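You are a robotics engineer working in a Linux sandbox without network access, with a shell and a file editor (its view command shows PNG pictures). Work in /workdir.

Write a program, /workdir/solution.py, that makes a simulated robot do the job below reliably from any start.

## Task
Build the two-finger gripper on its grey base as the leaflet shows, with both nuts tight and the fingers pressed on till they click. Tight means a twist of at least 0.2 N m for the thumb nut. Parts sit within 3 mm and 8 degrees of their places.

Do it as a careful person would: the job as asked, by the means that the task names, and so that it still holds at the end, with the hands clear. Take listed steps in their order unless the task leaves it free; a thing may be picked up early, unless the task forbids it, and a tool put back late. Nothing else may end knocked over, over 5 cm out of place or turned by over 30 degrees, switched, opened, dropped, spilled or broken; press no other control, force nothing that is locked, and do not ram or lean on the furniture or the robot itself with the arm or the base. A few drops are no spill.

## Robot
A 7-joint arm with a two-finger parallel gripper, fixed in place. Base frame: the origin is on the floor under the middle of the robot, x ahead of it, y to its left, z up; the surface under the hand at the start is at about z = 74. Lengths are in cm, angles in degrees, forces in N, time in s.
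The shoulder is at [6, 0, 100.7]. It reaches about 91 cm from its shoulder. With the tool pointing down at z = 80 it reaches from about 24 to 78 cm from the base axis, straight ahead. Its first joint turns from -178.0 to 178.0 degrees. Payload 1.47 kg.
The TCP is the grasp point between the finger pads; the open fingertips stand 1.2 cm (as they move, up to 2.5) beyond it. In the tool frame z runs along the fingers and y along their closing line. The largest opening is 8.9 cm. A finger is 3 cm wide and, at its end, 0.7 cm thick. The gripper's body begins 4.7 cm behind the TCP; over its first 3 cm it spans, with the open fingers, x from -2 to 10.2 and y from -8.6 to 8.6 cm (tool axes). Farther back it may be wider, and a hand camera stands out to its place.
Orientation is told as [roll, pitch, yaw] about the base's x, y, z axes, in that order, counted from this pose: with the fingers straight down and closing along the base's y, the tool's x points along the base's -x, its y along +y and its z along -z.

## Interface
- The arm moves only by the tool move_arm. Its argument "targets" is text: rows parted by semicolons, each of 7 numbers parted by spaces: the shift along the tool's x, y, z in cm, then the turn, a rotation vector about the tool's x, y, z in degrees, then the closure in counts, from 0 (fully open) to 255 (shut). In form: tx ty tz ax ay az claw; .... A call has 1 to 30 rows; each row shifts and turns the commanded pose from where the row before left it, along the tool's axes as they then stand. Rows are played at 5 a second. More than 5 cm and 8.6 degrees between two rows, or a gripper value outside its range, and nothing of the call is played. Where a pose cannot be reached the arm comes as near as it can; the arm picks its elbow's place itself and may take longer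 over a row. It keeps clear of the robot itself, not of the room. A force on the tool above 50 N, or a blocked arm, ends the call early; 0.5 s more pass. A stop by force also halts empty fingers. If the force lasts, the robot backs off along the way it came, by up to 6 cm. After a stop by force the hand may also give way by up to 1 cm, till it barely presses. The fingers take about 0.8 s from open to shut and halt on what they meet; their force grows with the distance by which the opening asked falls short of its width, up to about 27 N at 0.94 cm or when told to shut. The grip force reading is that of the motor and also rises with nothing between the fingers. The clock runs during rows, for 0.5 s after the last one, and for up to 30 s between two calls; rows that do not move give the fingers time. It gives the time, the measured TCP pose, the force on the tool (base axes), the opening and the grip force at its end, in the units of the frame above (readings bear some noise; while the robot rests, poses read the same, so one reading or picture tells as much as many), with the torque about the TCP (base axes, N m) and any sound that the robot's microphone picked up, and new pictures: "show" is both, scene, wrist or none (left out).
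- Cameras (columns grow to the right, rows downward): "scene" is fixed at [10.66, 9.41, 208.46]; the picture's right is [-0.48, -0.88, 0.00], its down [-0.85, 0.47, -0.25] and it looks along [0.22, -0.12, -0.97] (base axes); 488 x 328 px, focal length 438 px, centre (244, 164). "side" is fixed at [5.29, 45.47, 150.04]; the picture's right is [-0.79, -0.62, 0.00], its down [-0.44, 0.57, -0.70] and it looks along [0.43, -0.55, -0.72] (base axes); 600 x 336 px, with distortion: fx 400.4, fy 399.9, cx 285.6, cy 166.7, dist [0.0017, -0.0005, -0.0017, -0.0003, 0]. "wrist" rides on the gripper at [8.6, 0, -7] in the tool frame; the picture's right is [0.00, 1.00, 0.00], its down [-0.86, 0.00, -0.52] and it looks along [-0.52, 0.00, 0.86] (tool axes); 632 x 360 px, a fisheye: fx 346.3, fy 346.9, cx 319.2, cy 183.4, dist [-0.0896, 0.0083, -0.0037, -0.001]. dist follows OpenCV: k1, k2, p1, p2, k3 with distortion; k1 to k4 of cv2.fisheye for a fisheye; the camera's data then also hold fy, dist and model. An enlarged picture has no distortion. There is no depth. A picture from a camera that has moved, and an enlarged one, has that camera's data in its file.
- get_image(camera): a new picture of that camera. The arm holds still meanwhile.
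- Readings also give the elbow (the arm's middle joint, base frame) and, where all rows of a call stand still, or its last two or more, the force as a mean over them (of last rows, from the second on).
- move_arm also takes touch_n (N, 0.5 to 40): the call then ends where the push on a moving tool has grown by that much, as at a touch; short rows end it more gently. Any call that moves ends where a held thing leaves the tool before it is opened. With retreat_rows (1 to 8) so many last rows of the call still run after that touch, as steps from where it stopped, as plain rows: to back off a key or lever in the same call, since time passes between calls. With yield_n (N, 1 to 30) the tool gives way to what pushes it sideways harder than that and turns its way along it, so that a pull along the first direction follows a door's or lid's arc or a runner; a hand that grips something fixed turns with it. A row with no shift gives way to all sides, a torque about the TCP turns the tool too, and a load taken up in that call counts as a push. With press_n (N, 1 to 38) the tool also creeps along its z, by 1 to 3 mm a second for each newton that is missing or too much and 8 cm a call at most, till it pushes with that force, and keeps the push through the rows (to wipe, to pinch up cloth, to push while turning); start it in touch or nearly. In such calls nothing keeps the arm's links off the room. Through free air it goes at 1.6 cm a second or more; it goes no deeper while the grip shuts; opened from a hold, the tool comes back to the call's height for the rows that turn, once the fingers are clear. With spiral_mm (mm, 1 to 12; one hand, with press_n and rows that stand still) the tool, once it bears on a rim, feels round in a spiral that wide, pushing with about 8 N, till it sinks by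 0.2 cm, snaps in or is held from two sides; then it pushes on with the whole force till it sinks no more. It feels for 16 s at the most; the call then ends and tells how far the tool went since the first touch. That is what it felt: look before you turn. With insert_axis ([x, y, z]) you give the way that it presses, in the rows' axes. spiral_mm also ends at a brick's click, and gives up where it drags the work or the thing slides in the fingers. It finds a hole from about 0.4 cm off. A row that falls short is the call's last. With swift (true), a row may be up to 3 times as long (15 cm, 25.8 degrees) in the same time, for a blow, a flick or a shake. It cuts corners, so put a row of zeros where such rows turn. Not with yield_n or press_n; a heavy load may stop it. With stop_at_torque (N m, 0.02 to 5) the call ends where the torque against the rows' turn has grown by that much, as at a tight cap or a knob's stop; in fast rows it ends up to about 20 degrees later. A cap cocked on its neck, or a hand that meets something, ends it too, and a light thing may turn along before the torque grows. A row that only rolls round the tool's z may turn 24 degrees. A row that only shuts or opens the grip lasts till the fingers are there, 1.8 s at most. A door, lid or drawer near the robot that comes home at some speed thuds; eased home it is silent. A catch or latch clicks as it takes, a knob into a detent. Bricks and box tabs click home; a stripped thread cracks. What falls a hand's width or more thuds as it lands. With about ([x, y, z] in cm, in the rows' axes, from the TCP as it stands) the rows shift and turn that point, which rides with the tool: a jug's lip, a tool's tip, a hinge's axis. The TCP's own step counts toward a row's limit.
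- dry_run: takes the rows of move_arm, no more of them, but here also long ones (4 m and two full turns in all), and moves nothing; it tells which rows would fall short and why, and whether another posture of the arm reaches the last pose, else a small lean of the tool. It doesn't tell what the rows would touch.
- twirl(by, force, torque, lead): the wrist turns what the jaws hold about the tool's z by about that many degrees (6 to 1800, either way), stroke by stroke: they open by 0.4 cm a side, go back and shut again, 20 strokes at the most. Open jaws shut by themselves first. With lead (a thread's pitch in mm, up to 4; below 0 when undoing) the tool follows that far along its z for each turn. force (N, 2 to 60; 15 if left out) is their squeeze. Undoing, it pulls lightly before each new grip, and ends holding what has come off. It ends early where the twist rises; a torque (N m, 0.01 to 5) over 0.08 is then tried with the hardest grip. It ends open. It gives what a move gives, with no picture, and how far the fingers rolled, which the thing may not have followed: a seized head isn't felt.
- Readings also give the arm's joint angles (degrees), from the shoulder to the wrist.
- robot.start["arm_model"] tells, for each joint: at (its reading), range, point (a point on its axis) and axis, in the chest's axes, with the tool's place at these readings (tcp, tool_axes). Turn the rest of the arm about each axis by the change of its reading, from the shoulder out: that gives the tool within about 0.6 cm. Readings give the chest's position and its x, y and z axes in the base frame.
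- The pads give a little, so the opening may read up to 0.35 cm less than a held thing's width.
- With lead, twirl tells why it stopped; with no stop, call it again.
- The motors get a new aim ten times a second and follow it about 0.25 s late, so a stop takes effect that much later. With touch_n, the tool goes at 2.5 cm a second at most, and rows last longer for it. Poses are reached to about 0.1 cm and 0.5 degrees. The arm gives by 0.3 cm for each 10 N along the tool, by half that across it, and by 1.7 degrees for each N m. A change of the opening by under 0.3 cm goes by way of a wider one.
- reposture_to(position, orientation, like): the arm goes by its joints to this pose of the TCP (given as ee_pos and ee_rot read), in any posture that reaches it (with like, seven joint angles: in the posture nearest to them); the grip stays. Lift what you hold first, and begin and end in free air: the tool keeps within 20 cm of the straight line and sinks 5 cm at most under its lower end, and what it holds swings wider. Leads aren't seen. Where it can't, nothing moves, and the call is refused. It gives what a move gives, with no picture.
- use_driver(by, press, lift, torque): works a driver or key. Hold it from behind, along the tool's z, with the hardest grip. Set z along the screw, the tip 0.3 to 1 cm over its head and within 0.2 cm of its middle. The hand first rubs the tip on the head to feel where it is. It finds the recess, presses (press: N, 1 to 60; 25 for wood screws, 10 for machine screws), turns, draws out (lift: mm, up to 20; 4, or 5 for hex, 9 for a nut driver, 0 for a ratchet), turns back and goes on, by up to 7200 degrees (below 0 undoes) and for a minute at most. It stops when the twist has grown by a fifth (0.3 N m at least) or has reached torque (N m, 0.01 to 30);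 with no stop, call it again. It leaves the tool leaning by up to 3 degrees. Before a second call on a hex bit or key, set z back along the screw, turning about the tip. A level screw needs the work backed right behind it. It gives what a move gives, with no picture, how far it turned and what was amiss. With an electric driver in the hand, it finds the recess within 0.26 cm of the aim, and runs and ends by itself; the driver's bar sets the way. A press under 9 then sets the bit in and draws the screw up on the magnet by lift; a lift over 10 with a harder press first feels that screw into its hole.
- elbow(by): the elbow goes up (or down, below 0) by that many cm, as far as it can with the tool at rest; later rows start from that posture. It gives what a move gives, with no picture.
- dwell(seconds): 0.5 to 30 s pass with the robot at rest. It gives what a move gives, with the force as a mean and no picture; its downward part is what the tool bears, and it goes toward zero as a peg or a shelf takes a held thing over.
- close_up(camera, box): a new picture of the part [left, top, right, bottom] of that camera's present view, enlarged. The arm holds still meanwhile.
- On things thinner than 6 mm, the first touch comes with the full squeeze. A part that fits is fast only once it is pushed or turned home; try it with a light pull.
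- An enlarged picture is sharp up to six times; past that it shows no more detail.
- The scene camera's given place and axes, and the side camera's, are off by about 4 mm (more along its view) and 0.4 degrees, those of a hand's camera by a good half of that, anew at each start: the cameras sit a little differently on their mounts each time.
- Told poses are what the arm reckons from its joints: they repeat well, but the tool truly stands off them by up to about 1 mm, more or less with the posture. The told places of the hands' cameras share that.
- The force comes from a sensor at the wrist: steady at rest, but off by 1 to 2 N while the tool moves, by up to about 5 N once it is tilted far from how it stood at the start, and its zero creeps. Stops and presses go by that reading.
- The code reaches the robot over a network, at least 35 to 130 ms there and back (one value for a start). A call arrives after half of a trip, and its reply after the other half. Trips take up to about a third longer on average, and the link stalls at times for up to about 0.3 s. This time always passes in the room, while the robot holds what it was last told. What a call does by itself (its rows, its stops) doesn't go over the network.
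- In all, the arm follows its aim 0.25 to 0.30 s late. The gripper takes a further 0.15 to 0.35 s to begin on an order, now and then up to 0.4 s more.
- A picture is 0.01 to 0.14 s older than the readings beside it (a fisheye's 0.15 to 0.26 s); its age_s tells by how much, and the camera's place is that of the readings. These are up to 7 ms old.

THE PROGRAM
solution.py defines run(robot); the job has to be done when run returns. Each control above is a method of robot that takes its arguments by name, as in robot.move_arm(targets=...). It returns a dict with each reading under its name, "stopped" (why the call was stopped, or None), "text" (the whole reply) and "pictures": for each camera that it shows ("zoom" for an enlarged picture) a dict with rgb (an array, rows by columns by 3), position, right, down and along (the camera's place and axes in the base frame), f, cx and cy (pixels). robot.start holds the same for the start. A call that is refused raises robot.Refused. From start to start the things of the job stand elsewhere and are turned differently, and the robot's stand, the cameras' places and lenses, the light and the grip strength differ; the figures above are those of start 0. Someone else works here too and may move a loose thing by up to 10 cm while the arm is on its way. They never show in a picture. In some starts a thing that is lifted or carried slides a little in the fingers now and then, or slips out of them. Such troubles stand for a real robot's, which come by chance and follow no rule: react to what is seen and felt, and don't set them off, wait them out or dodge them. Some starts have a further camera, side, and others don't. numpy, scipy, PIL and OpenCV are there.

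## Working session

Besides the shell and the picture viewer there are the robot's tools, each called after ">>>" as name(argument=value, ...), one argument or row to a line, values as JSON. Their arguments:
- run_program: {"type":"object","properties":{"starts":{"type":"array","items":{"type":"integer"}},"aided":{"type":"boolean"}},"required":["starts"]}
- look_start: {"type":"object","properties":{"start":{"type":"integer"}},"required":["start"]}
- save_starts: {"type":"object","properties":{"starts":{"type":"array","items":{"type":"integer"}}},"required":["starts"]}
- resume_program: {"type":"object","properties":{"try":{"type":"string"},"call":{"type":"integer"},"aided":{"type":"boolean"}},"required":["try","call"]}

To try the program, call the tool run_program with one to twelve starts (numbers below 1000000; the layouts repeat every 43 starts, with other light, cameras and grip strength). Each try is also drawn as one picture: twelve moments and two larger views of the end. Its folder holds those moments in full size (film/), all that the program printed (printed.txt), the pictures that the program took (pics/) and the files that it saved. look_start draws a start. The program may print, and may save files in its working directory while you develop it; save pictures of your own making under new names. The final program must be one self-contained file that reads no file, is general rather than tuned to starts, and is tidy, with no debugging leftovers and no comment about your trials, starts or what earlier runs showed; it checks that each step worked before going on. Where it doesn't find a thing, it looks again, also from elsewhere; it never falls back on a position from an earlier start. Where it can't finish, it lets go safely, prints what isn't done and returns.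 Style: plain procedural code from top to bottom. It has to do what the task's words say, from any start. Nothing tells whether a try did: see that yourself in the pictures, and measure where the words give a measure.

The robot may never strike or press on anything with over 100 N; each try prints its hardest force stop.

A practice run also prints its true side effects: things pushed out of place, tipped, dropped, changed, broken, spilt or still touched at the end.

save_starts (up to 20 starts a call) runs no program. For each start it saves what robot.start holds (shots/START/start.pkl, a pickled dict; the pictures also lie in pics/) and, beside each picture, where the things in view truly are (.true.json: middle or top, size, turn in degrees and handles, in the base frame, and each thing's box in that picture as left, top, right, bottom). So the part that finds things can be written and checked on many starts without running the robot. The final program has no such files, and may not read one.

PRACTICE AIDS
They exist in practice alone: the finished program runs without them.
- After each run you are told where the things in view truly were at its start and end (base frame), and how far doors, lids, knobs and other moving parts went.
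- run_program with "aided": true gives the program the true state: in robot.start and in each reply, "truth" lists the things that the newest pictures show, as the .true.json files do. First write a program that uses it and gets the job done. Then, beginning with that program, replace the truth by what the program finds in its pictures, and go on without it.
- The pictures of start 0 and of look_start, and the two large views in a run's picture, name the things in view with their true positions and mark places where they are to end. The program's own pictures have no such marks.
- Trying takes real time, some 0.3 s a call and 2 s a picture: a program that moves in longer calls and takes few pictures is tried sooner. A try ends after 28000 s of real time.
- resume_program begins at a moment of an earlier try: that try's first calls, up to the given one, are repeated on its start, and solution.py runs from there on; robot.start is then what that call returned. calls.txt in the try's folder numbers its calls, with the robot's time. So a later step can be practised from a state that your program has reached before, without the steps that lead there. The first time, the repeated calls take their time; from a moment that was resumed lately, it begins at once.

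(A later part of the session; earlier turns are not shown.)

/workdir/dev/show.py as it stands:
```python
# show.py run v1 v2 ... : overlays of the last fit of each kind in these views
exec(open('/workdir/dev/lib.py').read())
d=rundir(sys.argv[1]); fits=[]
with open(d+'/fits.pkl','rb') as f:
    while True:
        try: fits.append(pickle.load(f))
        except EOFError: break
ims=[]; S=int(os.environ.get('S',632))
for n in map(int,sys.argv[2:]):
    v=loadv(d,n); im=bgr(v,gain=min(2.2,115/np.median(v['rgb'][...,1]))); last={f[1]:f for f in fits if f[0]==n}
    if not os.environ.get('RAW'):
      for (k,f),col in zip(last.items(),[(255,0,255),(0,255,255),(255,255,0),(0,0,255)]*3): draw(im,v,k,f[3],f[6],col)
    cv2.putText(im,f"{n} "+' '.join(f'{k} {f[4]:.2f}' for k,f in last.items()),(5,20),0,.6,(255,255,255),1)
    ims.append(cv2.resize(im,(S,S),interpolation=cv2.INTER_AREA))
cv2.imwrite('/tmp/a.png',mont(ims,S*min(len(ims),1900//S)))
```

```bash
cd /workdir && cat runs/019_start9/log.txt | grep -v 'plan_grasp\|repo' | sed 's/ q3.*q7 [-0-9]*//; s/the commanded pose.*//' | cut -c1-210 | head -150
```

```text
[1 t0] take finger
[1 t0]    -> 13.28 0.89 4.65 | -0.0 -0.0 -155.1 (1.61, (0, -0.965, 1.85), True) stretch 61.4
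[3 t889]   . move 2  13.23 0.89 13.83 F [-0.24, -0.23, 0.05] M [0.03, -0.05, 0.0] w 2.88 g 0.0 
[4 t889]    search finger v 1 [0.88, 0.88, 0.23, 0.12] [ 0.   -0.01 -0.14]
[4 t889]    -> 13.29 0.88 4.51 | -0.0 -0.0 -155.2 (1.61, (0, -0.965, 1.85), True) stretch 61.4
[5 t893]   . move 6 {'touch_n': 6} 13.28 0.90 9.92 F [-0.12, -0.05, 0.13] M [0.03, -0.04, 0.0] w 2.88 g 0.1 
[6 t898]   . move 20 {'touch_n': 5} 13.30 0.89 4.44 F [-0.1, 0.08, -0.03] M [0.0, -0.03, -0.01] w 2.88 g 0.1 
[7 t899]   . move 2  13.31 0.90 4.46 F [-0.02, -0.01, 0.14] M [-0.03, -0.01, -0.01] w 1.6 g 27.9 
[7 t899] line_up 0 0
[8 t902]   . move 8  13.28 0.90 15.55 F [-0.09, 0.06, 0.04] M [0.0, -0.01, -0.01] w 1.6 g 28.5 
[10 t905]   . move 5 {'touch_n': 6} -1.80 -0.02 13.22 F [0.02, -0.1, -0.15] M [0.01, -0.03, 0.0] w 1.6 g 28.0 
[11 t905]    fit finger v 2 0.81 [-0.12  0.03  0.07] [-0.5  0.6 -0.3]
[11 t905]    fit finger v 2 0.80 [-0.07  0.06  0.02] [-0.   0.2  0. ]
[11 t905]    fit base v 2 0.90 [ 0.01 -0.09 -0.17] [ 0.  0. -0.]
[11 t905]    fit slide v 2 0.62 [-0.09  0.17  0.07] [0.  0.  1.1]
[12 t907]   . move 4 {'touch_n': 5} -1.90 0.20 12.98 F [-0.05, -0.04, -0.22] M [0.0, -0.03, 0.0] w 1.6 g 27.5 
[12 t907] seated -1.87 0.15 11.29 | 179.9 1.4 -0.7
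[13 t910]   . move 16 {'touch_n': 4} -1.89 0.12 11.61 F [0.0, -0.3, -0.5] M [-0.01, 0.0, -0.01] w 1.6 g 28.6 heard: snap / stopped in row 13: the force on the tool changed by as much as was asked; 
[14 t910] TRUTH gripper finger [-2.05  1.05 10.42] -44.0 0 [81.0, 87.2]
[15 t911]   . move 3  -1.89 0.12 11.61 F [-0.95, -0.8, 1.52] M [-0.07, -0.04, -0.01] w 1.6 g 28.2 
[16 t911] TRUTH gripper finger [-2.05  1.05 10.42] -44.0 0 [81.0, 87.2]
[17 t912]   . move 3  -1.89 0.12 11.60 F [-1.36, -1.01, 3.78] M [-0.06, -0.04, 0.0] w 1.6 g 28.6 
[18 t912] TRUTH gripper finger [-2.05  1.05 10.42] -44.0 0 [81.0, 87.2]
[19 t914]   . move 3  -1.89 0.12 11.60 F [-2.53, -1.97, 6.36] M [-0.12, 0.04, 0.0] w 1.6 g 28.0 
[20 t914] TRUTH gripper finger [-2.05  1.05 10.42] -44.0 0 [81.0, 87.2]
[21 t915]   . move 3  -1.89 0.12 11.60 F [-3.29, -2.49, 7.97] M [-0.12, 0.04, 0.0] w 1.6 g 28.0 
[22 t915] TRUTH gripper finger [-2.05  1.05 10.42] -44.0 0 [81.0, 87.2]
[23 t916]   . move 3  -1.89 0.13 11.60 F [-4.44, -3.42, 10.52] M [-0.14, 0.11, 0.0] w 1.6 g 27.6 
[24 t916] TRUTH gripper finger [-2.05  1.05 10.42] -44.0 0 [81.0, 87.2]
[25 t918]   . move 3  -1.89 0.13 11.60 F [-5.22, -4.01, 12.19] M [-0.16, 0.11, 0.0] w 1.6 g 27.4 
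[26 t918] TRUTH gripper finger [-2.05  1.05 10.42] -44.0 0 [81.0, 87.2]
[27 t919]   . move 3  -1.89 0.13 11.60 F [-6.42, -4.91, 14.6] M [-0.19, 0.16, 0.0] w 1.6 g 28.3 
[28 t919] TRUTH gripper finger [-2.05  1.05 10.42] -44.0 0 [81.0, 87.2]
[29 t920]   . move 3  -1.89 0.13 11.60 F [-7.28, -5.57, 16.38] M [-0.2, 0.18, 0.0] w 1.6 g 27.9 
[30 t920] TRUTH gripper finger [-2.05  1.05 10.42] -44.0 0 [81.0, 87.2]
[31 t922]   . move 3  -1.89 0.13 11.60 F [-7.96, -6.06, 17.8] M [-0.21, 0.16, -0.01] w 1.6 g 27.9 
[32 t922] TRUTH gripper finger [-2.05  1.05 10.42] -44.0 0 [81.0, 87.2]
[33 t923]   . move 3  -1.88 0.14 11.60 F [-9.27, -7.05, 20.56] M [-0.25, 0.24, -0.01] w 1.6 g 27.8 
[34 t923] TRUTH gripper finger [-2.05  1.05 10.42] -44.0 0 [81.0, 87.2]
[35 t924]   . move 3  -1.88 0.14 11.60 F [-9.89, -7.56, 21.98] M [-0.26, 0.28, -0.01] w 1.6 g 27.8 
[36 t924] TRUTH gripper finger [-1.98  1.12 10.42] -44.0 0 [81.0, 87.2]
[37 t926]   . move 3  -1.88 0.14 11.60 F [-11.23, -8.63, 24.68] M [-0.27, 0.31, -0.01] w 1.6 g 28.1 
[38 t926] TRUTH gripper finger [-1.98  1.12 10.42] -44.0 0 [81.0, 87.2]
[39 t927]   . move 3  -1.88 0.15 11.60 F [-11.93, -9.23, 26.15] M [-0.27, 0.33, -0.01] w 1.6 g 27.7 
[40 t927] TRUTH gripper finger [-1.98  1.12 10.42] -44.0 0 [81.0, 87.2]
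[41 t928]   . move 3  -1.88 0.17 11.51 F [-13.25, -10.23, 27.76] M [-0.23, 0.19, 0.02] w 1.6 g 27.9 
[42 t928] TRUTH gripper finger [-1.98  1.12 10.42] -44.0 0 [81.0, 87.2]
[44 t930]   . move 3  -1.88 0.17 11.51 F [-6.26, -4.77, 15.56] M [-0.09, 0.01, 0.02] w 1.6 g 27.6 
[45 t932]   . move 2  -1.88 0.14 11.51 F [-0.06, 0.02, 0.16] M [-0.02, -0.01, 0.01] w 2.6 g 0.2 
[46 t934]   . move 6  -1.86 0.14 16.58 F [-0.2, -0.12, 0.21] M [0.0, -0.03, -0.01] w 2.6 g 0.0 
[47 t934] TRUTH gripper finger [-1.98  1.12 10.42] -44.0 0 [81.0, 87.2]
[48 t934]    fit finger v 4 0.35 [ 0.1   0.07 -0.  ] [ 0.   0.  -3.6]
[48 t934] take finger
[48 t934]    -> 14.42 11.78 5.09 | 33.1 16.5 -123.4 (0.8, (0, -0.6, 1.85), False) stretch 61.6
[50 t939]   . move 2  14.48 11.78 18.12 F [0.03, -0.02, -0.44] M [0.0, 0.0, 0.02] w 2.08 g 0.1 
[51 t939]    search finger v 5 [0.86, 0.86, 0.11, 0.06] [ 0.   -0.07 -0.03]
[51 t939]    -> 14.47 11.73 5.06 | 33.0 16.6 -123.1 (0.8, (0, -0.6, 1.85), False) stretch 61.5
[52 t944]   . move 10 {'touch_n': 6} 14.52 11.71 10.42 F [-0.1, -0.04, -0.58] M [-0.03, -0.02, 0.0] w 2.08 g 0.1 
[53 t948]   . move 20 {'touch_n': 5} 14.47 11.70 5.01 F [-0.06, -0.03, -0.42] M [0.01, 0.0, 0.03] w 2.08 g 0.0 
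[54 t950]   . move 2  14.47 11.71 5.01 F [0.04, 0.0, -0.43] M [-0.01, -0.02, 0.03] w 0.8 g 27.3 
[54 t950] put_down
[55 t952]   . move 10  14.47 11.76 19.84 F [-0.14, -0.16, -0.54] M [-0.01, 0.0, 0.01] w 0.8 g 27.6 
[57 t961]   . move 16 {'touch_n': 5} 15.77 -6.29 5.94 F [-0.08, -0.06, -0.75] M [-0.03, -0.03, 0.01] w 0.8 g 27.8 
[58 t964]   . move 13 {'touch_n': 3} 15.74 -6.23 4.98 F [-0.5, 0.0, 0.1] M [-0.03, -0.01, 0.0] w 0.8 g 28.5 stopped in row 9: the force on the tool changed by as much as was asked; 
[59 t965]   . move 2  15.76 -6.25 4.97 F [-0.03, -0.08, -0.16] M [-0.01, -0.01, 0.02] w 1.88 g 0.1 
[59 t965] take finger
[59 t965]    -> 16.36 -5.59 4.39 | 0.0 0.0 137.5 (1.61, (0, -0.965, 1.85), True) stretch 56.3
[60 t967]   . move 9  15.76 -6.25 18.07 F [-0.14, -0.12, -0.43] M [-0.05, -0.03, 0.0] w 1.88 g 0.0 
[62 t971]   . move 2  16.33 -5.56 17.68 F [0.09, -0.02, -0.02] M [-0.02, 0.01, 0.0] w 2.88 g 0.1 
[63 t971]    search finger v 6 [0.86, 0.86, 0.58, 0.15] [-0.   -0.1   0.29]
[63 t971]    -> 16.42 -5.66 4.68 | 0.0 0.0 137.7 (1.61, (0, -0.965, 1.85), True) stretch 56.3
[64 t975]   . move 10 {'touch_n': 6} 16.41 -5.64 10.09 F [-0.02, -0.03, -0.02] M [-0.03, -0.05, 0.0] w 2.88 g 0.1 
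[65 t980]   . move 20 {'touch_n': 5} 16.42 -5.61 4.64 F [0.04, 0.01, -0.03] M [-0.03, -0.01, 0.0] w 2.88 g 0.0 
[66 t982]   . move 2  16.42 -5.61 4.66 F [0.05, 0.09, 0.14] M [-0.03, 0.01, 0.0] w 1.6 g 27.9 
[66 t982] line_up 1 0
[67 t984]   . move 10  16.41 -5.61 19.48 F [-0.37, -0.11, -0.08] M [-0.03, -0.04, 0.01] w 1.6 g 27.8 
[69 t989]   . move 9 {'touch_n': 6} 1.78 -0.00 13.32 F [0.0, 0.06, -0.24] M [-0.02, -0.02, 0.0] w 1.6 g 27.6 
[70 t989]    fit finger v 7 0.72 [-0.16  0.09  0.04] [-0.2  0.4  0.4]
[70 t989]    fit finger v 7 0.72 [-0.12  0.08  0.01] [-0.1  0.   0.5]
[70 t989]    fit base v 7 0.69 [-0.03  0.1   0.13] [0.  0.  0.1]
[70 t989]    fit slide v 7 0.73 [-0.09  0.08  0.03] [0.  0.  0.2]
[71 t990]   . move 3 {'touch_n': 5} 1.89 0.08 13.06 F [-0.01, -0.02, -0.21] M [-0.02, 0.02, 0.0] w 1.6 g 27.8 
[71 t990] seated 1.92 0.07 11.31 | -179.7 -1.2 0.4
[72 t994]   . move 16 {'touch_n': 4} 1.90 0.09 11.50 F [-0.2, 0.2, -0.4] M [-0.1, -0.03, 0.0] w 1.6 g 28.0 heard: snap / stopped in row 14: the force on the tool changed by as much as was asked; 
[73 t994] TRUTH gripper finger [ 1.78 -0.78 10.28] 136.0 0 [81.0, 87.2]
[73 t994] TRUTH gripper finger [-1.88  1.07 10.28] -44.0 0 [81.0, 87.2]
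[74 t995]   . move 3  1.91 0.10 11.50 F [-0.65, -0.3, 1.2] M [-0.1, 0.0, -0.01] w 1.6 g 27.7 
[75 t995] TRUTH gripper finger [ 1.78 -0.78 10.28] 136.0 0 [81.0, 87.2]
[75 t995] TRUTH gripper finger [-1.88  1.07 10.28] -44.0 0 [81.0, 87.2]
[76 t997]   . move 3  1.91 0.10 11.50 F [-0.75, -0.35, 3.58] M [-0.12, 0.03, 0.0] w 1.6 g 27.8 
[77 t997] TRUTH gripper finger [ 1.78 -0.78 10.28] 136.0 0 [81.0, 87.2]
[77 t997] TRUTH gripper finger [-1.88  1.07 10.28] -44.0 0 [81.0, 87.2]
[78 t998]   . move 3  1.91 0.10 11.50 F [-1.62, -0.99, 6.08] M [-0.18, 0.13, 0.0] w 1.6 g 28.0 
[79 t998] TRUTH gripper finger [ 1.78 -0.78 10.28] 136.0 0 [81.0, 87.2]
[79 t998] TRUTH gripper finger [-1.88  1.07 10.28] -44.0 0 [81.0, 87.2]
[80 t999]   . move 3  1.91 0.10 11.50 F [-2.16, -1.47, 7.64] M [-0.19, 0.17, -0.01] w 1.6 g 28.1 
[81 t999] TRUTH gripper finger [ 1.78 -0.78 10.28] 136.0 0 [81.0, 87.2]
[81 t999] TRUTH gripper finger [-1.88  1.07 10.28] -44.0 0 [81.0, 87.2]
[82 t1001]   . move 3  1.91 0.12 11.50 F [-2.71, -1.78, 9.06] M [-0.22, 0.17, -0.01] w 1.6 g 27.8 
[83 t1001] TRUTH gripper finger [ 1.78 -0.78 10.28] 136.0 0 [81.0, 87.2]
[83 t1001] TRUTH gripper finger [-1.88  1.07 10.28] -44.0 0 [81.0, 87.2]
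[84 t1002]   . move 3  1.91 0.13 11.49 F [-3.73, -2.6, 11.66] M [-0.22, 0.22, -0.01] w 1.6 g 27.5 
[85 t1002] TRUTH gripper finger [ 1.78 -0.78 10.28] 136.0 0 [81.0, 87.2]
[85 t1002] TRUTH gripper finger [-1.88  1.07 10.28] -44.0 0 [81.0, 87.2]
[86 t1003]   . move 3  1.92 0.14 11.49 F [-4.3, -3.1, 13.1] M [-0.25, 0.26, -0.02] w 1.6 g 27.7 
[87 t1003] TRUTH gripper finger [ 1.78 -0.78 10.28] 136.0 0 [81.0, 87.2]
[87 t1003] TRUTH gripper finger [-1.88  1.07 10.28] -44.0 0 [81.0, 87.2]
[88 t1005]   . move 3  1.92 0.15 11.48 F [-5.3, -3.84, 15.74] M [-0.3, 0.31, -0.02] w 1.6 g 28.0 
[89 t1005] TRUTH gripper finger [ 1.78 -0.78 10.28] 136.0 1 [80.9, 87.2]
[89 t1005] TRUTH gripper finger [-1.88  1.07 10.28] -44.0 0 [81.0, 87.2]
[90 t1006]   . move 3  1.91 0.16 11.48 F [-5.16, -4.84, 17.06] M [-0.34, 0.36, 0.0] w 1.6 g 27.5 
[91 t1006] TRUTH gripper finger [ 1.78 -0.78 10.28] 136.0 1 [80.9, 87.2]
[91 t1006] TRUTH gripper finger [-1.88  1.07 10.28] -44.0 0 [81.0, 87.2]
[92 t1007]   . move 3  1.92 0.15 11.47 F [-4.77, -4.44, 19.12] M [-0.36, 0.39, -0.01] w 1.6 g 27.3 
[93 t1007] TRUTH gripper finger [ 1.78 -0.78 10.28] 136.0 1 [80.9, 87.2]
[93 t1007] TRUTH gripper finger [-1.88  1.07 10.28] -44.0 0 [81.0, 87.2]
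[94 t1009]   . move 3  1.94 0.20 11.49 F [-6.58, -5.77, 20.83] M [-0.43, 0.47, -0.02] w 1.6 g 27.7 
[95 t1009] TRUTH gripper finger [ 1.78 -0.78 10.28] 136.0 1 [80.9, 87.2]
[95 t1009] TRUTH gripper finger [-1.88  1.07 10.28] -44.0 0 [81.0, 87.2]
[96 t1010]   . move 3  1.94 0.16 11.40 F [-6.11, -5.31, 22.11] M [-0.44, 0.44, -0.02] w 1.6 g 28.1 
[97 t1010] TRUTH gripper finger [ 1.78 -0.78 10.28] 136.0 1 [80.9, 87.2]
[97 t1010] TRUTH gripper finger [-1.88  1.07 10.28] -44.0 0 [81.0, 87.2]
[98 t1011]   . move 3  1.94 0.16 11.40 F [-6.44, -5.48, 22.98] M [-0.47, 0.46, -0.03] w 1.6 g 28.0 
[99 t1011] TRUTH gripper finger [ 1.78 -0.78 10.28] 136.0 1 [80.9, 87.2]
[99 t1011] TRUTH gripper finger [-1.88  1.07 10.28] -44.0 0 [81.0, 87.2]
[100 t1013]   . move 3  1.94 0.16 11.40 F [-7.41, -6.19, 25.45] M [-0.52, 0.51, -0.03] w 1.6 g 28.0 
[101 t1013] TRUTH gripper finger [ 1.78 -0.78 10.28] 136.0 1 [80.9, 87.2]
[101 t1013] TRUTH gripper finger [-1.88  1.07 10.28] -44.0 0 [81.0, 87.2]
[103 t1014]   . move 3  1.94 0.14 11.40 F [-4.09, -3.87, 16.65] M [-0.35, 0.31, -0.03] w 1.6 g 28.0 
[104 t1016]   . move 2  1.93 0.09 11.41 F [-0.27, -0.01, 0.3] M [-0.03, -0.03, 0.01] w 2.68 g 0.1 
[105 t1018]   . move 6  1.82 0.16 16.53 F [-0.27, -0.12, 0.03] M [-0.03, -0.05, 0.0] w 2.68 g 0.0 
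[106 t1018] TRUTH gripper finger [ 1.85 -0.85 10.28] 135.0 0 [81.0, 87.2]
[106 t1018] TRUTH gripper finger [-1.88  1.07 10.28] -44.0 0 [81.0, 87.2]
[107 t1018]    fit finger v 9 0.80 [ 0.07 -0.09  0.19] [0.  0.  0.3]
[107 t1018] take sleeve
[107 t1018]    -> -5.53 -18.08 3.50 | -0.0 -0.0 -114.4 (1.5, (0, 0, 0.8), True) stretch 39.1
[109 t1022]   . move 2  -5.56 -18.09 17.90 F [-0.22, 0.1, -0.1] M [-0.06, -0.04, 0.0] w 2.8 g 0.1 
[110 t1022]    search sleeve v 10 [0.91, 0.91, 0.17, 0.05] [0.03 0.02 0.04]
[110 t1022]    -> -5.52 -18.05 3.53 | -0.0 -0.0 -113.9 (1.5, (0, 0, 0.8), True) stretch 39.1
[111 t1029]   . move 14 {'touch_n': 6} -5.55 -18.05 6.09 F [-0.21, 0.11, 0.0] M [-0.03, -0.04, 0.0] w 2.8 g 0.0 
[112 t1031]   . move 11 {'touch_n': 5} -5.57 -18.06 3.48 F [-0.34, -0.1, 0.1] M [0.0, -0.06, 0.0] w 2.8 g 0.2 
[113 t1033]   . move 2  -5.57 -18.06 3.47 F [-0.28, -0.18, -0.01] M [-0.01, -0.03, 0.0] w 1.48 g 28.1 
[113 t1033] line_up 0 180
[114 t1036]   . move 10  -5.56 -18.08 18.53 F [-0.45, -0.24, 0.23] M [0.0, -0.02, 0.0] w 1.48 g 27.7 
[116 t1039]   . move 4 {'touch_n': 6} -1.78 -0.03 16.99 F [-0.07, 0.11, -0.16] M [-0.03, -0.02, 0.0] w 1.48 g 27.7 
[117 t1039]    fit sleeve v 11 0.86 [-0.11  0.07  0.02] [-0.5 -0.3 -0.2]
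[117 t1039]    fit sleeve v 11 0.85 [-0.11  0.06  0.01] [-0.3 -0.2 -0.1]
[117 t1039]    fit base v 11 0.60 [ 0.08 -0.03  0.09] [ 0.   0.  -0.1]
[117 t1039]    fit finger v 11 0.83 [-0.09  0.06  0.03] [0.  0.  0.9]
[118 t1041]   . move 3 {'touch_n': 5} -1.98 0.09 16.69 F [-0.04, 0.18, 0.01] M [-0.04, -0.02, -0.01] w 1.48 g 27.8 
```

```bash
cd /workdir && cat runs/019_start9/log.txt | sed -n '/^\[118 /,$p' | grep -v 'plan_grasp\|repo' | sed 's/ q3.*q7 [-0-9]*//; s/the commanded pose.*//' | awk '/TRUTH/{t=$0; sub(/^[^T]*/,"",t); if (t in seen) next; seen[t]=1} {print}' | cut -c1-170; cd dev; S=474 python show.py 019_start9 2 3 4 7 9 11 13 17
```

```text
[118 t1041]   . move 3 {'touch_n': 5} -1.98 0.09 16.69 F [-0.04, 0.18, 0.01] M [-0.04, -0.02, -0.01] w 1.48 g 27.8 
[118 t1041] seated -1.96 0.05 14.22 | -126.1 -128.1 -0.1
[119 t1045]   . move 21 {'touch_n': 4} -1.99 0.08 14.53 F [-0.3, -0.2, 0.4] M [-0.02, -0.03, 0.0] w 1.48 g 27.8 stopped in row 18: the force on the tool changed by as muc
[120 t1045] TRUTH finger sleeve [-2.04  0.12 12.49] -44.0 0 [85.2, 87.6]
[121 t1046]   . move 3  -1.98 0.07 14.52 F [-0.51, -0.3, 1.77] M [-0.05, -0.02, 0.0] w 1.48 g 28.0 
[123 t1048]   . move 3  -1.98 0.09 14.52 F [-1.31, -1.02, 4.89] M [-0.06, 0.01, 0.0] w 1.48 g 27.9 
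[125 t1049]   . move 3  -1.99 0.09 14.52 F [-1.87, -1.51, 6.37] M [-0.07, 0.03, 0.0] w 1.48 g 27.0 
[127 t1050]   . move 3  -1.98 0.10 14.52 F [-2.87, -2.39, 8.98] M [-0.12, 0.09, 0.01] w 1.48 g 28.6 
[129 t1052]   . move 3  -1.98 0.11 14.52 F [-3.5, -2.9, 10.33] M [-0.16, 0.09, 0.0] w 1.48 g 28.1 
[131 t1053]   . move 3  -1.97 0.12 14.52 F [-4.52, -3.71, 12.99] M [-0.19, 0.12, 0.01] w 1.48 g 27.8 
[132 t1053] TRUTH finger sleeve [-1.97  0.19 12.49] -44.0 0 [85.1, 87.6]
[133 t1054]   . move 3  -1.98 0.09 14.51 F [-3.83, -3.06, 13.73] M [-0.15, 0.08, 0.01] w 1.48 g 28.2 
[134 t1054] TRUTH finger sleeve [-2.04  0.12 12.49] -44.0 0 [85.1, 87.6]
[135 t1056]   . move 3  -1.97 0.10 14.51 F [-4.84, -3.8, 16.3] M [-0.2, 0.1, 0.0] w 1.48 g 28.0 
[136 t1056] TRUTH finger sleeve [-1.97  0.19 12.49] -44.0 1 [85.1, 87.6]
[137 t1057]   . move 3  -1.96 0.12 14.52 F [-6.58, -5.3, 18.15] M [-0.26, 0.18, 0.01] w 1.48 g 28.1 
[139 t1058]   . move 3  -1.96 0.12 14.51 F [-6.46, -5.27, 20.24] M [-0.25, 0.19, 0.01] w 1.48 g 27.2 
[141 t1060]   . move 3  -1.96 0.12 14.51 F [-6.84, -5.47, 21.4] M [-0.27, 0.21, 0.0] w 1.48 g 28.2 
[142 t1060] TRUTH finger sleeve [-1.97  0.19 12.39] -44.0 1 [85.1, 87.6]
[143 t1061]   . move 3  -1.93 0.12 14.51 F [-7.79, -6.25, 24.03] M [-0.3, 0.22, 0.01] w 1.52 g 28.5 
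[145 t1062]   . move 3  -1.93 0.12 14.51 F [-8.41, -6.82, 25.42] M [-0.32, 0.27, 0.02] w 1.52 g 28.4 
[147 t1064]   . move 3  -1.93 0.14 14.51 F [-9.55, -7.71, 28.03] M [-0.36, 0.29, 0.02] w 1.52 g 27.7 
[150 t1065]   . move 3  -1.93 0.12 14.51 F [-5.59, -4.3, 17.91] M [-0.19, 0.13, 0.01] w 1.52 g 27.7 
[151 t1067]   . move 2  -1.93 0.08 14.52 F [-0.14, 0.18, 0.14] M [-0.05, -0.03, 0.0] w 2.52 g 0.2 
[152 t1069]   . move 4  -1.93 -0.01 16.59 F [-0.43, -0.13, 0.26] M [0.0, -0.06, 0.0] w 2.52 g 0.1 
[153 t1069] TRUTH finger sleeve [-1.97  0.19 12.49] -44.0 0 [85.2, 87.6]
[154 t1069]    fit sleeve v 13 0.71 [-0.04  0.05  0.22] [0.  0.  0.8]
[154 t1069] take sleeve
[154 t1069]    -> -15.50 -11.40 3.46 | -0.0 -0.0 -168.9 (2.3, (0, 0, 0.8), True) stretch 46.2
[156 t1073]   . move 2  -15.48 -11.42 18.10 F [-0.21, 0.1, -0.07] M [-0.05, -0.04, 0.0] w 3.64 g 0.0 
[157 t1073]    search sleeve v 14 [0.87, 0.87, 0.28, 0.12] [ 0.06 -0.05 -0.  ]
[157 t1073]    -> -15.43 -11.40 3.46 | -0.0 -0.0 -169.0 (2.3, (0, 0, 0.8), True) stretch 46.2
[158 t1079]   . move 15 {'touch_n': 6} -15.41 -11.39 6.09 F [-0.05, 0.16, -0.03] M [-0.05, -0.05, 0.0] w 3.64 g 0.0 
[159 t1082]   . move 11 {'touch_n': 5} -15.42 -11.38 3.50 F [-0.2, -0.06, 0.2] M [-0.02, -0.04, 0.01] w 3.64 g 0.0 
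[160 t1084]   . move 2  -15.42 -11.38 3.50 F [-0.18, -0.06, 0.14] M [-0.05, -0.05, 0.01] w 2.28 g 27.8 
[160 t1084] line_up 1 0
[161 t1086]   . move 10  -15.41 -11.38 18.94 F [-0.62, -0.21, 0.13] M [0.0, -0.07, 0.0] w 2.28 g 27.8 
[163 t1091]   . move 4 {'touch_n': 6} 1.86 -0.01 17.11 F [-0.15, 0.05, -0.05] M [0.0, -0.04, 0.0] w 2.28 g 28.0 
[164 t1091]    fit sleeve v 15 0.81 [-0.03  0.08 -0.05] [ 0.1  0.2 -0.2]
[164 t1091]    fit sleeve v 15 0.81 [-0.04  0.08 -0.05] [ 0.   0.2 -0.2]
[164 t1091]    fit base v 15 0.60 [-0.04 -0.04  0.05] [0.  0.  0.1]
[164 t1091]    fit finger v 15 0.79 [ 0.02  0.   -0.02] [ 0.   0.  -0.7]
[165 t1093]   . move 4 {'touch_n': 5} 2.02 0.06 16.68 F [-0.26, 0.1, -0.18] M [-0.02, -0.05, 0.0] w 2.28 g 27.8 
[165 t1093] seated 2.01 0.07 14.26 | -179.9 1.1 0.2
[166 t1095]   . move 21 {'touch_n': 4} 1.99 0.16 16.33 F [-0.4, 0.3, 0.4] M [-0.05, -0.03, 0.0] w 2.28 g 28.3 stopped in row 6: the force on the tool changed by as much a
[167 t1095] TRUTH finger sleeve [-1.97  0.25 12.44] -44.0 0 [85.2, 87.6]
[167 t1095] TRUTH finger sleeve [ 1.78  0.16 14.14] -46.0 0 [86.9, 89.3]
[168 t1096]   . move 3  1.98 0.07 16.33 F [-0.07, 0.42, 1.59] M [0.0, -0.04, -0.01] w 2.28 g 27.8 
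[169 t1096] TRUTH finger sleeve [ 1.71  0.09 14.14] -46.0 0 [86.9, 89.3]
[170 t1098]   . move 3  1.97 0.09 16.04 F [-0.16, 0.05, -0.13] M [-0.03, -0.02, 0.01] w 2.28 g 27.7 
[171 t1098] TRUTH finger sleeve [ 1.78  0.16 13.84] -46.0 0 [86.6, 89.0]
[172 t1099]   . move 3  1.97 0.09 15.87 F [-0.25, -0.04, -0.06] M [-0.04, -0.04, 0.01] w 2.28 g 27.6 
[173 t1099] TRUTH finger sleeve [ 1.78  0.16 13.74] -46.0 0 [86.5, 88.9]
[174 t1100]   . move 3  1.98 0.11 15.78 F [-0.08, 0.03, -0.14] M [-0.03, -0.04, 0.01] w 2.28 g 27.8 
[175 t1100] TRUTH finger sleeve [ 1.78  0.16 13.64] -46.0 0 [86.3, 88.8]
[176 t1101]   . move 3  1.98 0.11 15.58 F [-0.36, 0.08, 0.01] M [-0.06, -0.03, 0.01] w 2.28 g 28.0 
[177 t1101] TRUTH finger sleeve [ 1.78  0.16 13.44] -46.0 0 [86.2, 88.6]
[178 t1103]   . move 3  1.97 0.12 15.47 F [-0.31, 0.1, -0.14] M [-0.03, -0.04, 0.0] w 2.28 g 28.3 
[179 t1103] TRUTH finger sleeve [ 1.78  0.16 13.34] -46.0 0 [86.1, 88.5]
[180 t1104]   . move 3  1.99 0.12 15.27 F [-0.28, 0.07, -0.23] M [-0.05, -0.05, 0.01] w 2.28 g 27.8 
[181 t1104] TRUTH finger sleeve [ 1.78  0.16 13.14] -46.0 0 [85.9, 88.3]
[182 t1105]   . move 3  1.97 0.10 15.20 F [-0.35, -0.05, 0.07] M [-0.03, -0.07, 0.0] w 2.28 g 27.6 
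[183 t1105] TRUTH finger sleeve [ 1.78  0.16 13.04] -46.0 0 [85.8, 88.2]
[184 t1107]   . move 3  1.95 0.08 14.96 F [-0.24, 0.16, -0.07] M [-0.06, -0.05, 0.0] w 2.28 g 28.3 
[185 t1107] TRUTH finger sleeve [ 1.78  0.16 12.84] -46.0 0 [85.6, 88.0]
[186 t1108]   . move 3  1.97 0.12 14.89 F [-0.24, -0.01, 0.04] M [-0.04, -0.04, 0.0] w 2.28 g 27.8 
[187 t1108] TRUTH finger sleeve [ 1.78  0.16 12.74] -46.0 0 [85.5, 87.9]
[188 t1109]   . move 3  1.97 0.15 14.63 F [-0.42, 0.04, 0.0] M [-0.05, -0.05, 0.0] w 2.28 g 27.6 
[189 t1109] TRUTH finger sleeve [ 1.78  0.16 12.44] -46.0 0 [85.2, 87.6]
[190 t1111]   . move 3  1.99 0.12 14.56 F [-0.3, -0.05, 0.42] M [-0.02, -0.05, 0.01] w 2.28 g 27.5 
[192 t1112]   . move 3  1.99 0.16 14.56 F [-0.29, -0.04, 2.72] M [-0.04, -0.01, 0.01] w 2.28 g 27.7 
[194 t1113]   . move 3  1.99 0.15 14.56 F [-0.13, 0.17, 3.7] M [-0.06, -0.01, 0.01] w 2.28 g 28.3 
[195 t1113] TRUTH finger sleeve [ 1.78  0.16 12.44] -46.0 1 [85.2, 87.6]
[197 t1115]   . move 3  1.99 0.15 14.56 F [-0.11, 0.01, 2.86] M [-0.03, -0.01, 0.0] w 2.28 g 27.8 
[198 t1116]   . move 2  1.97 0.10 14.33 F [-0.16, 0.07, 1.04] M [-0.02, -0.01, 0.01] w 3.32 g 0.0 
[199 t1118]   . move 4  2.05 0.10 17.81 F [-0.31, 0.09, 0.09] M [-0.05, -0.03, 0.0] w 3.32 g 0.2 
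[200 t1118] TRUTH finger sleeve [ 1.78  0.02 12.44] -46.0 0 [85.2, 87.6]
[201 t1118]    fit sleeve v 17 0.79 [ 0.   -0.04  0.23] [ 0.   0.  -0.7]
```

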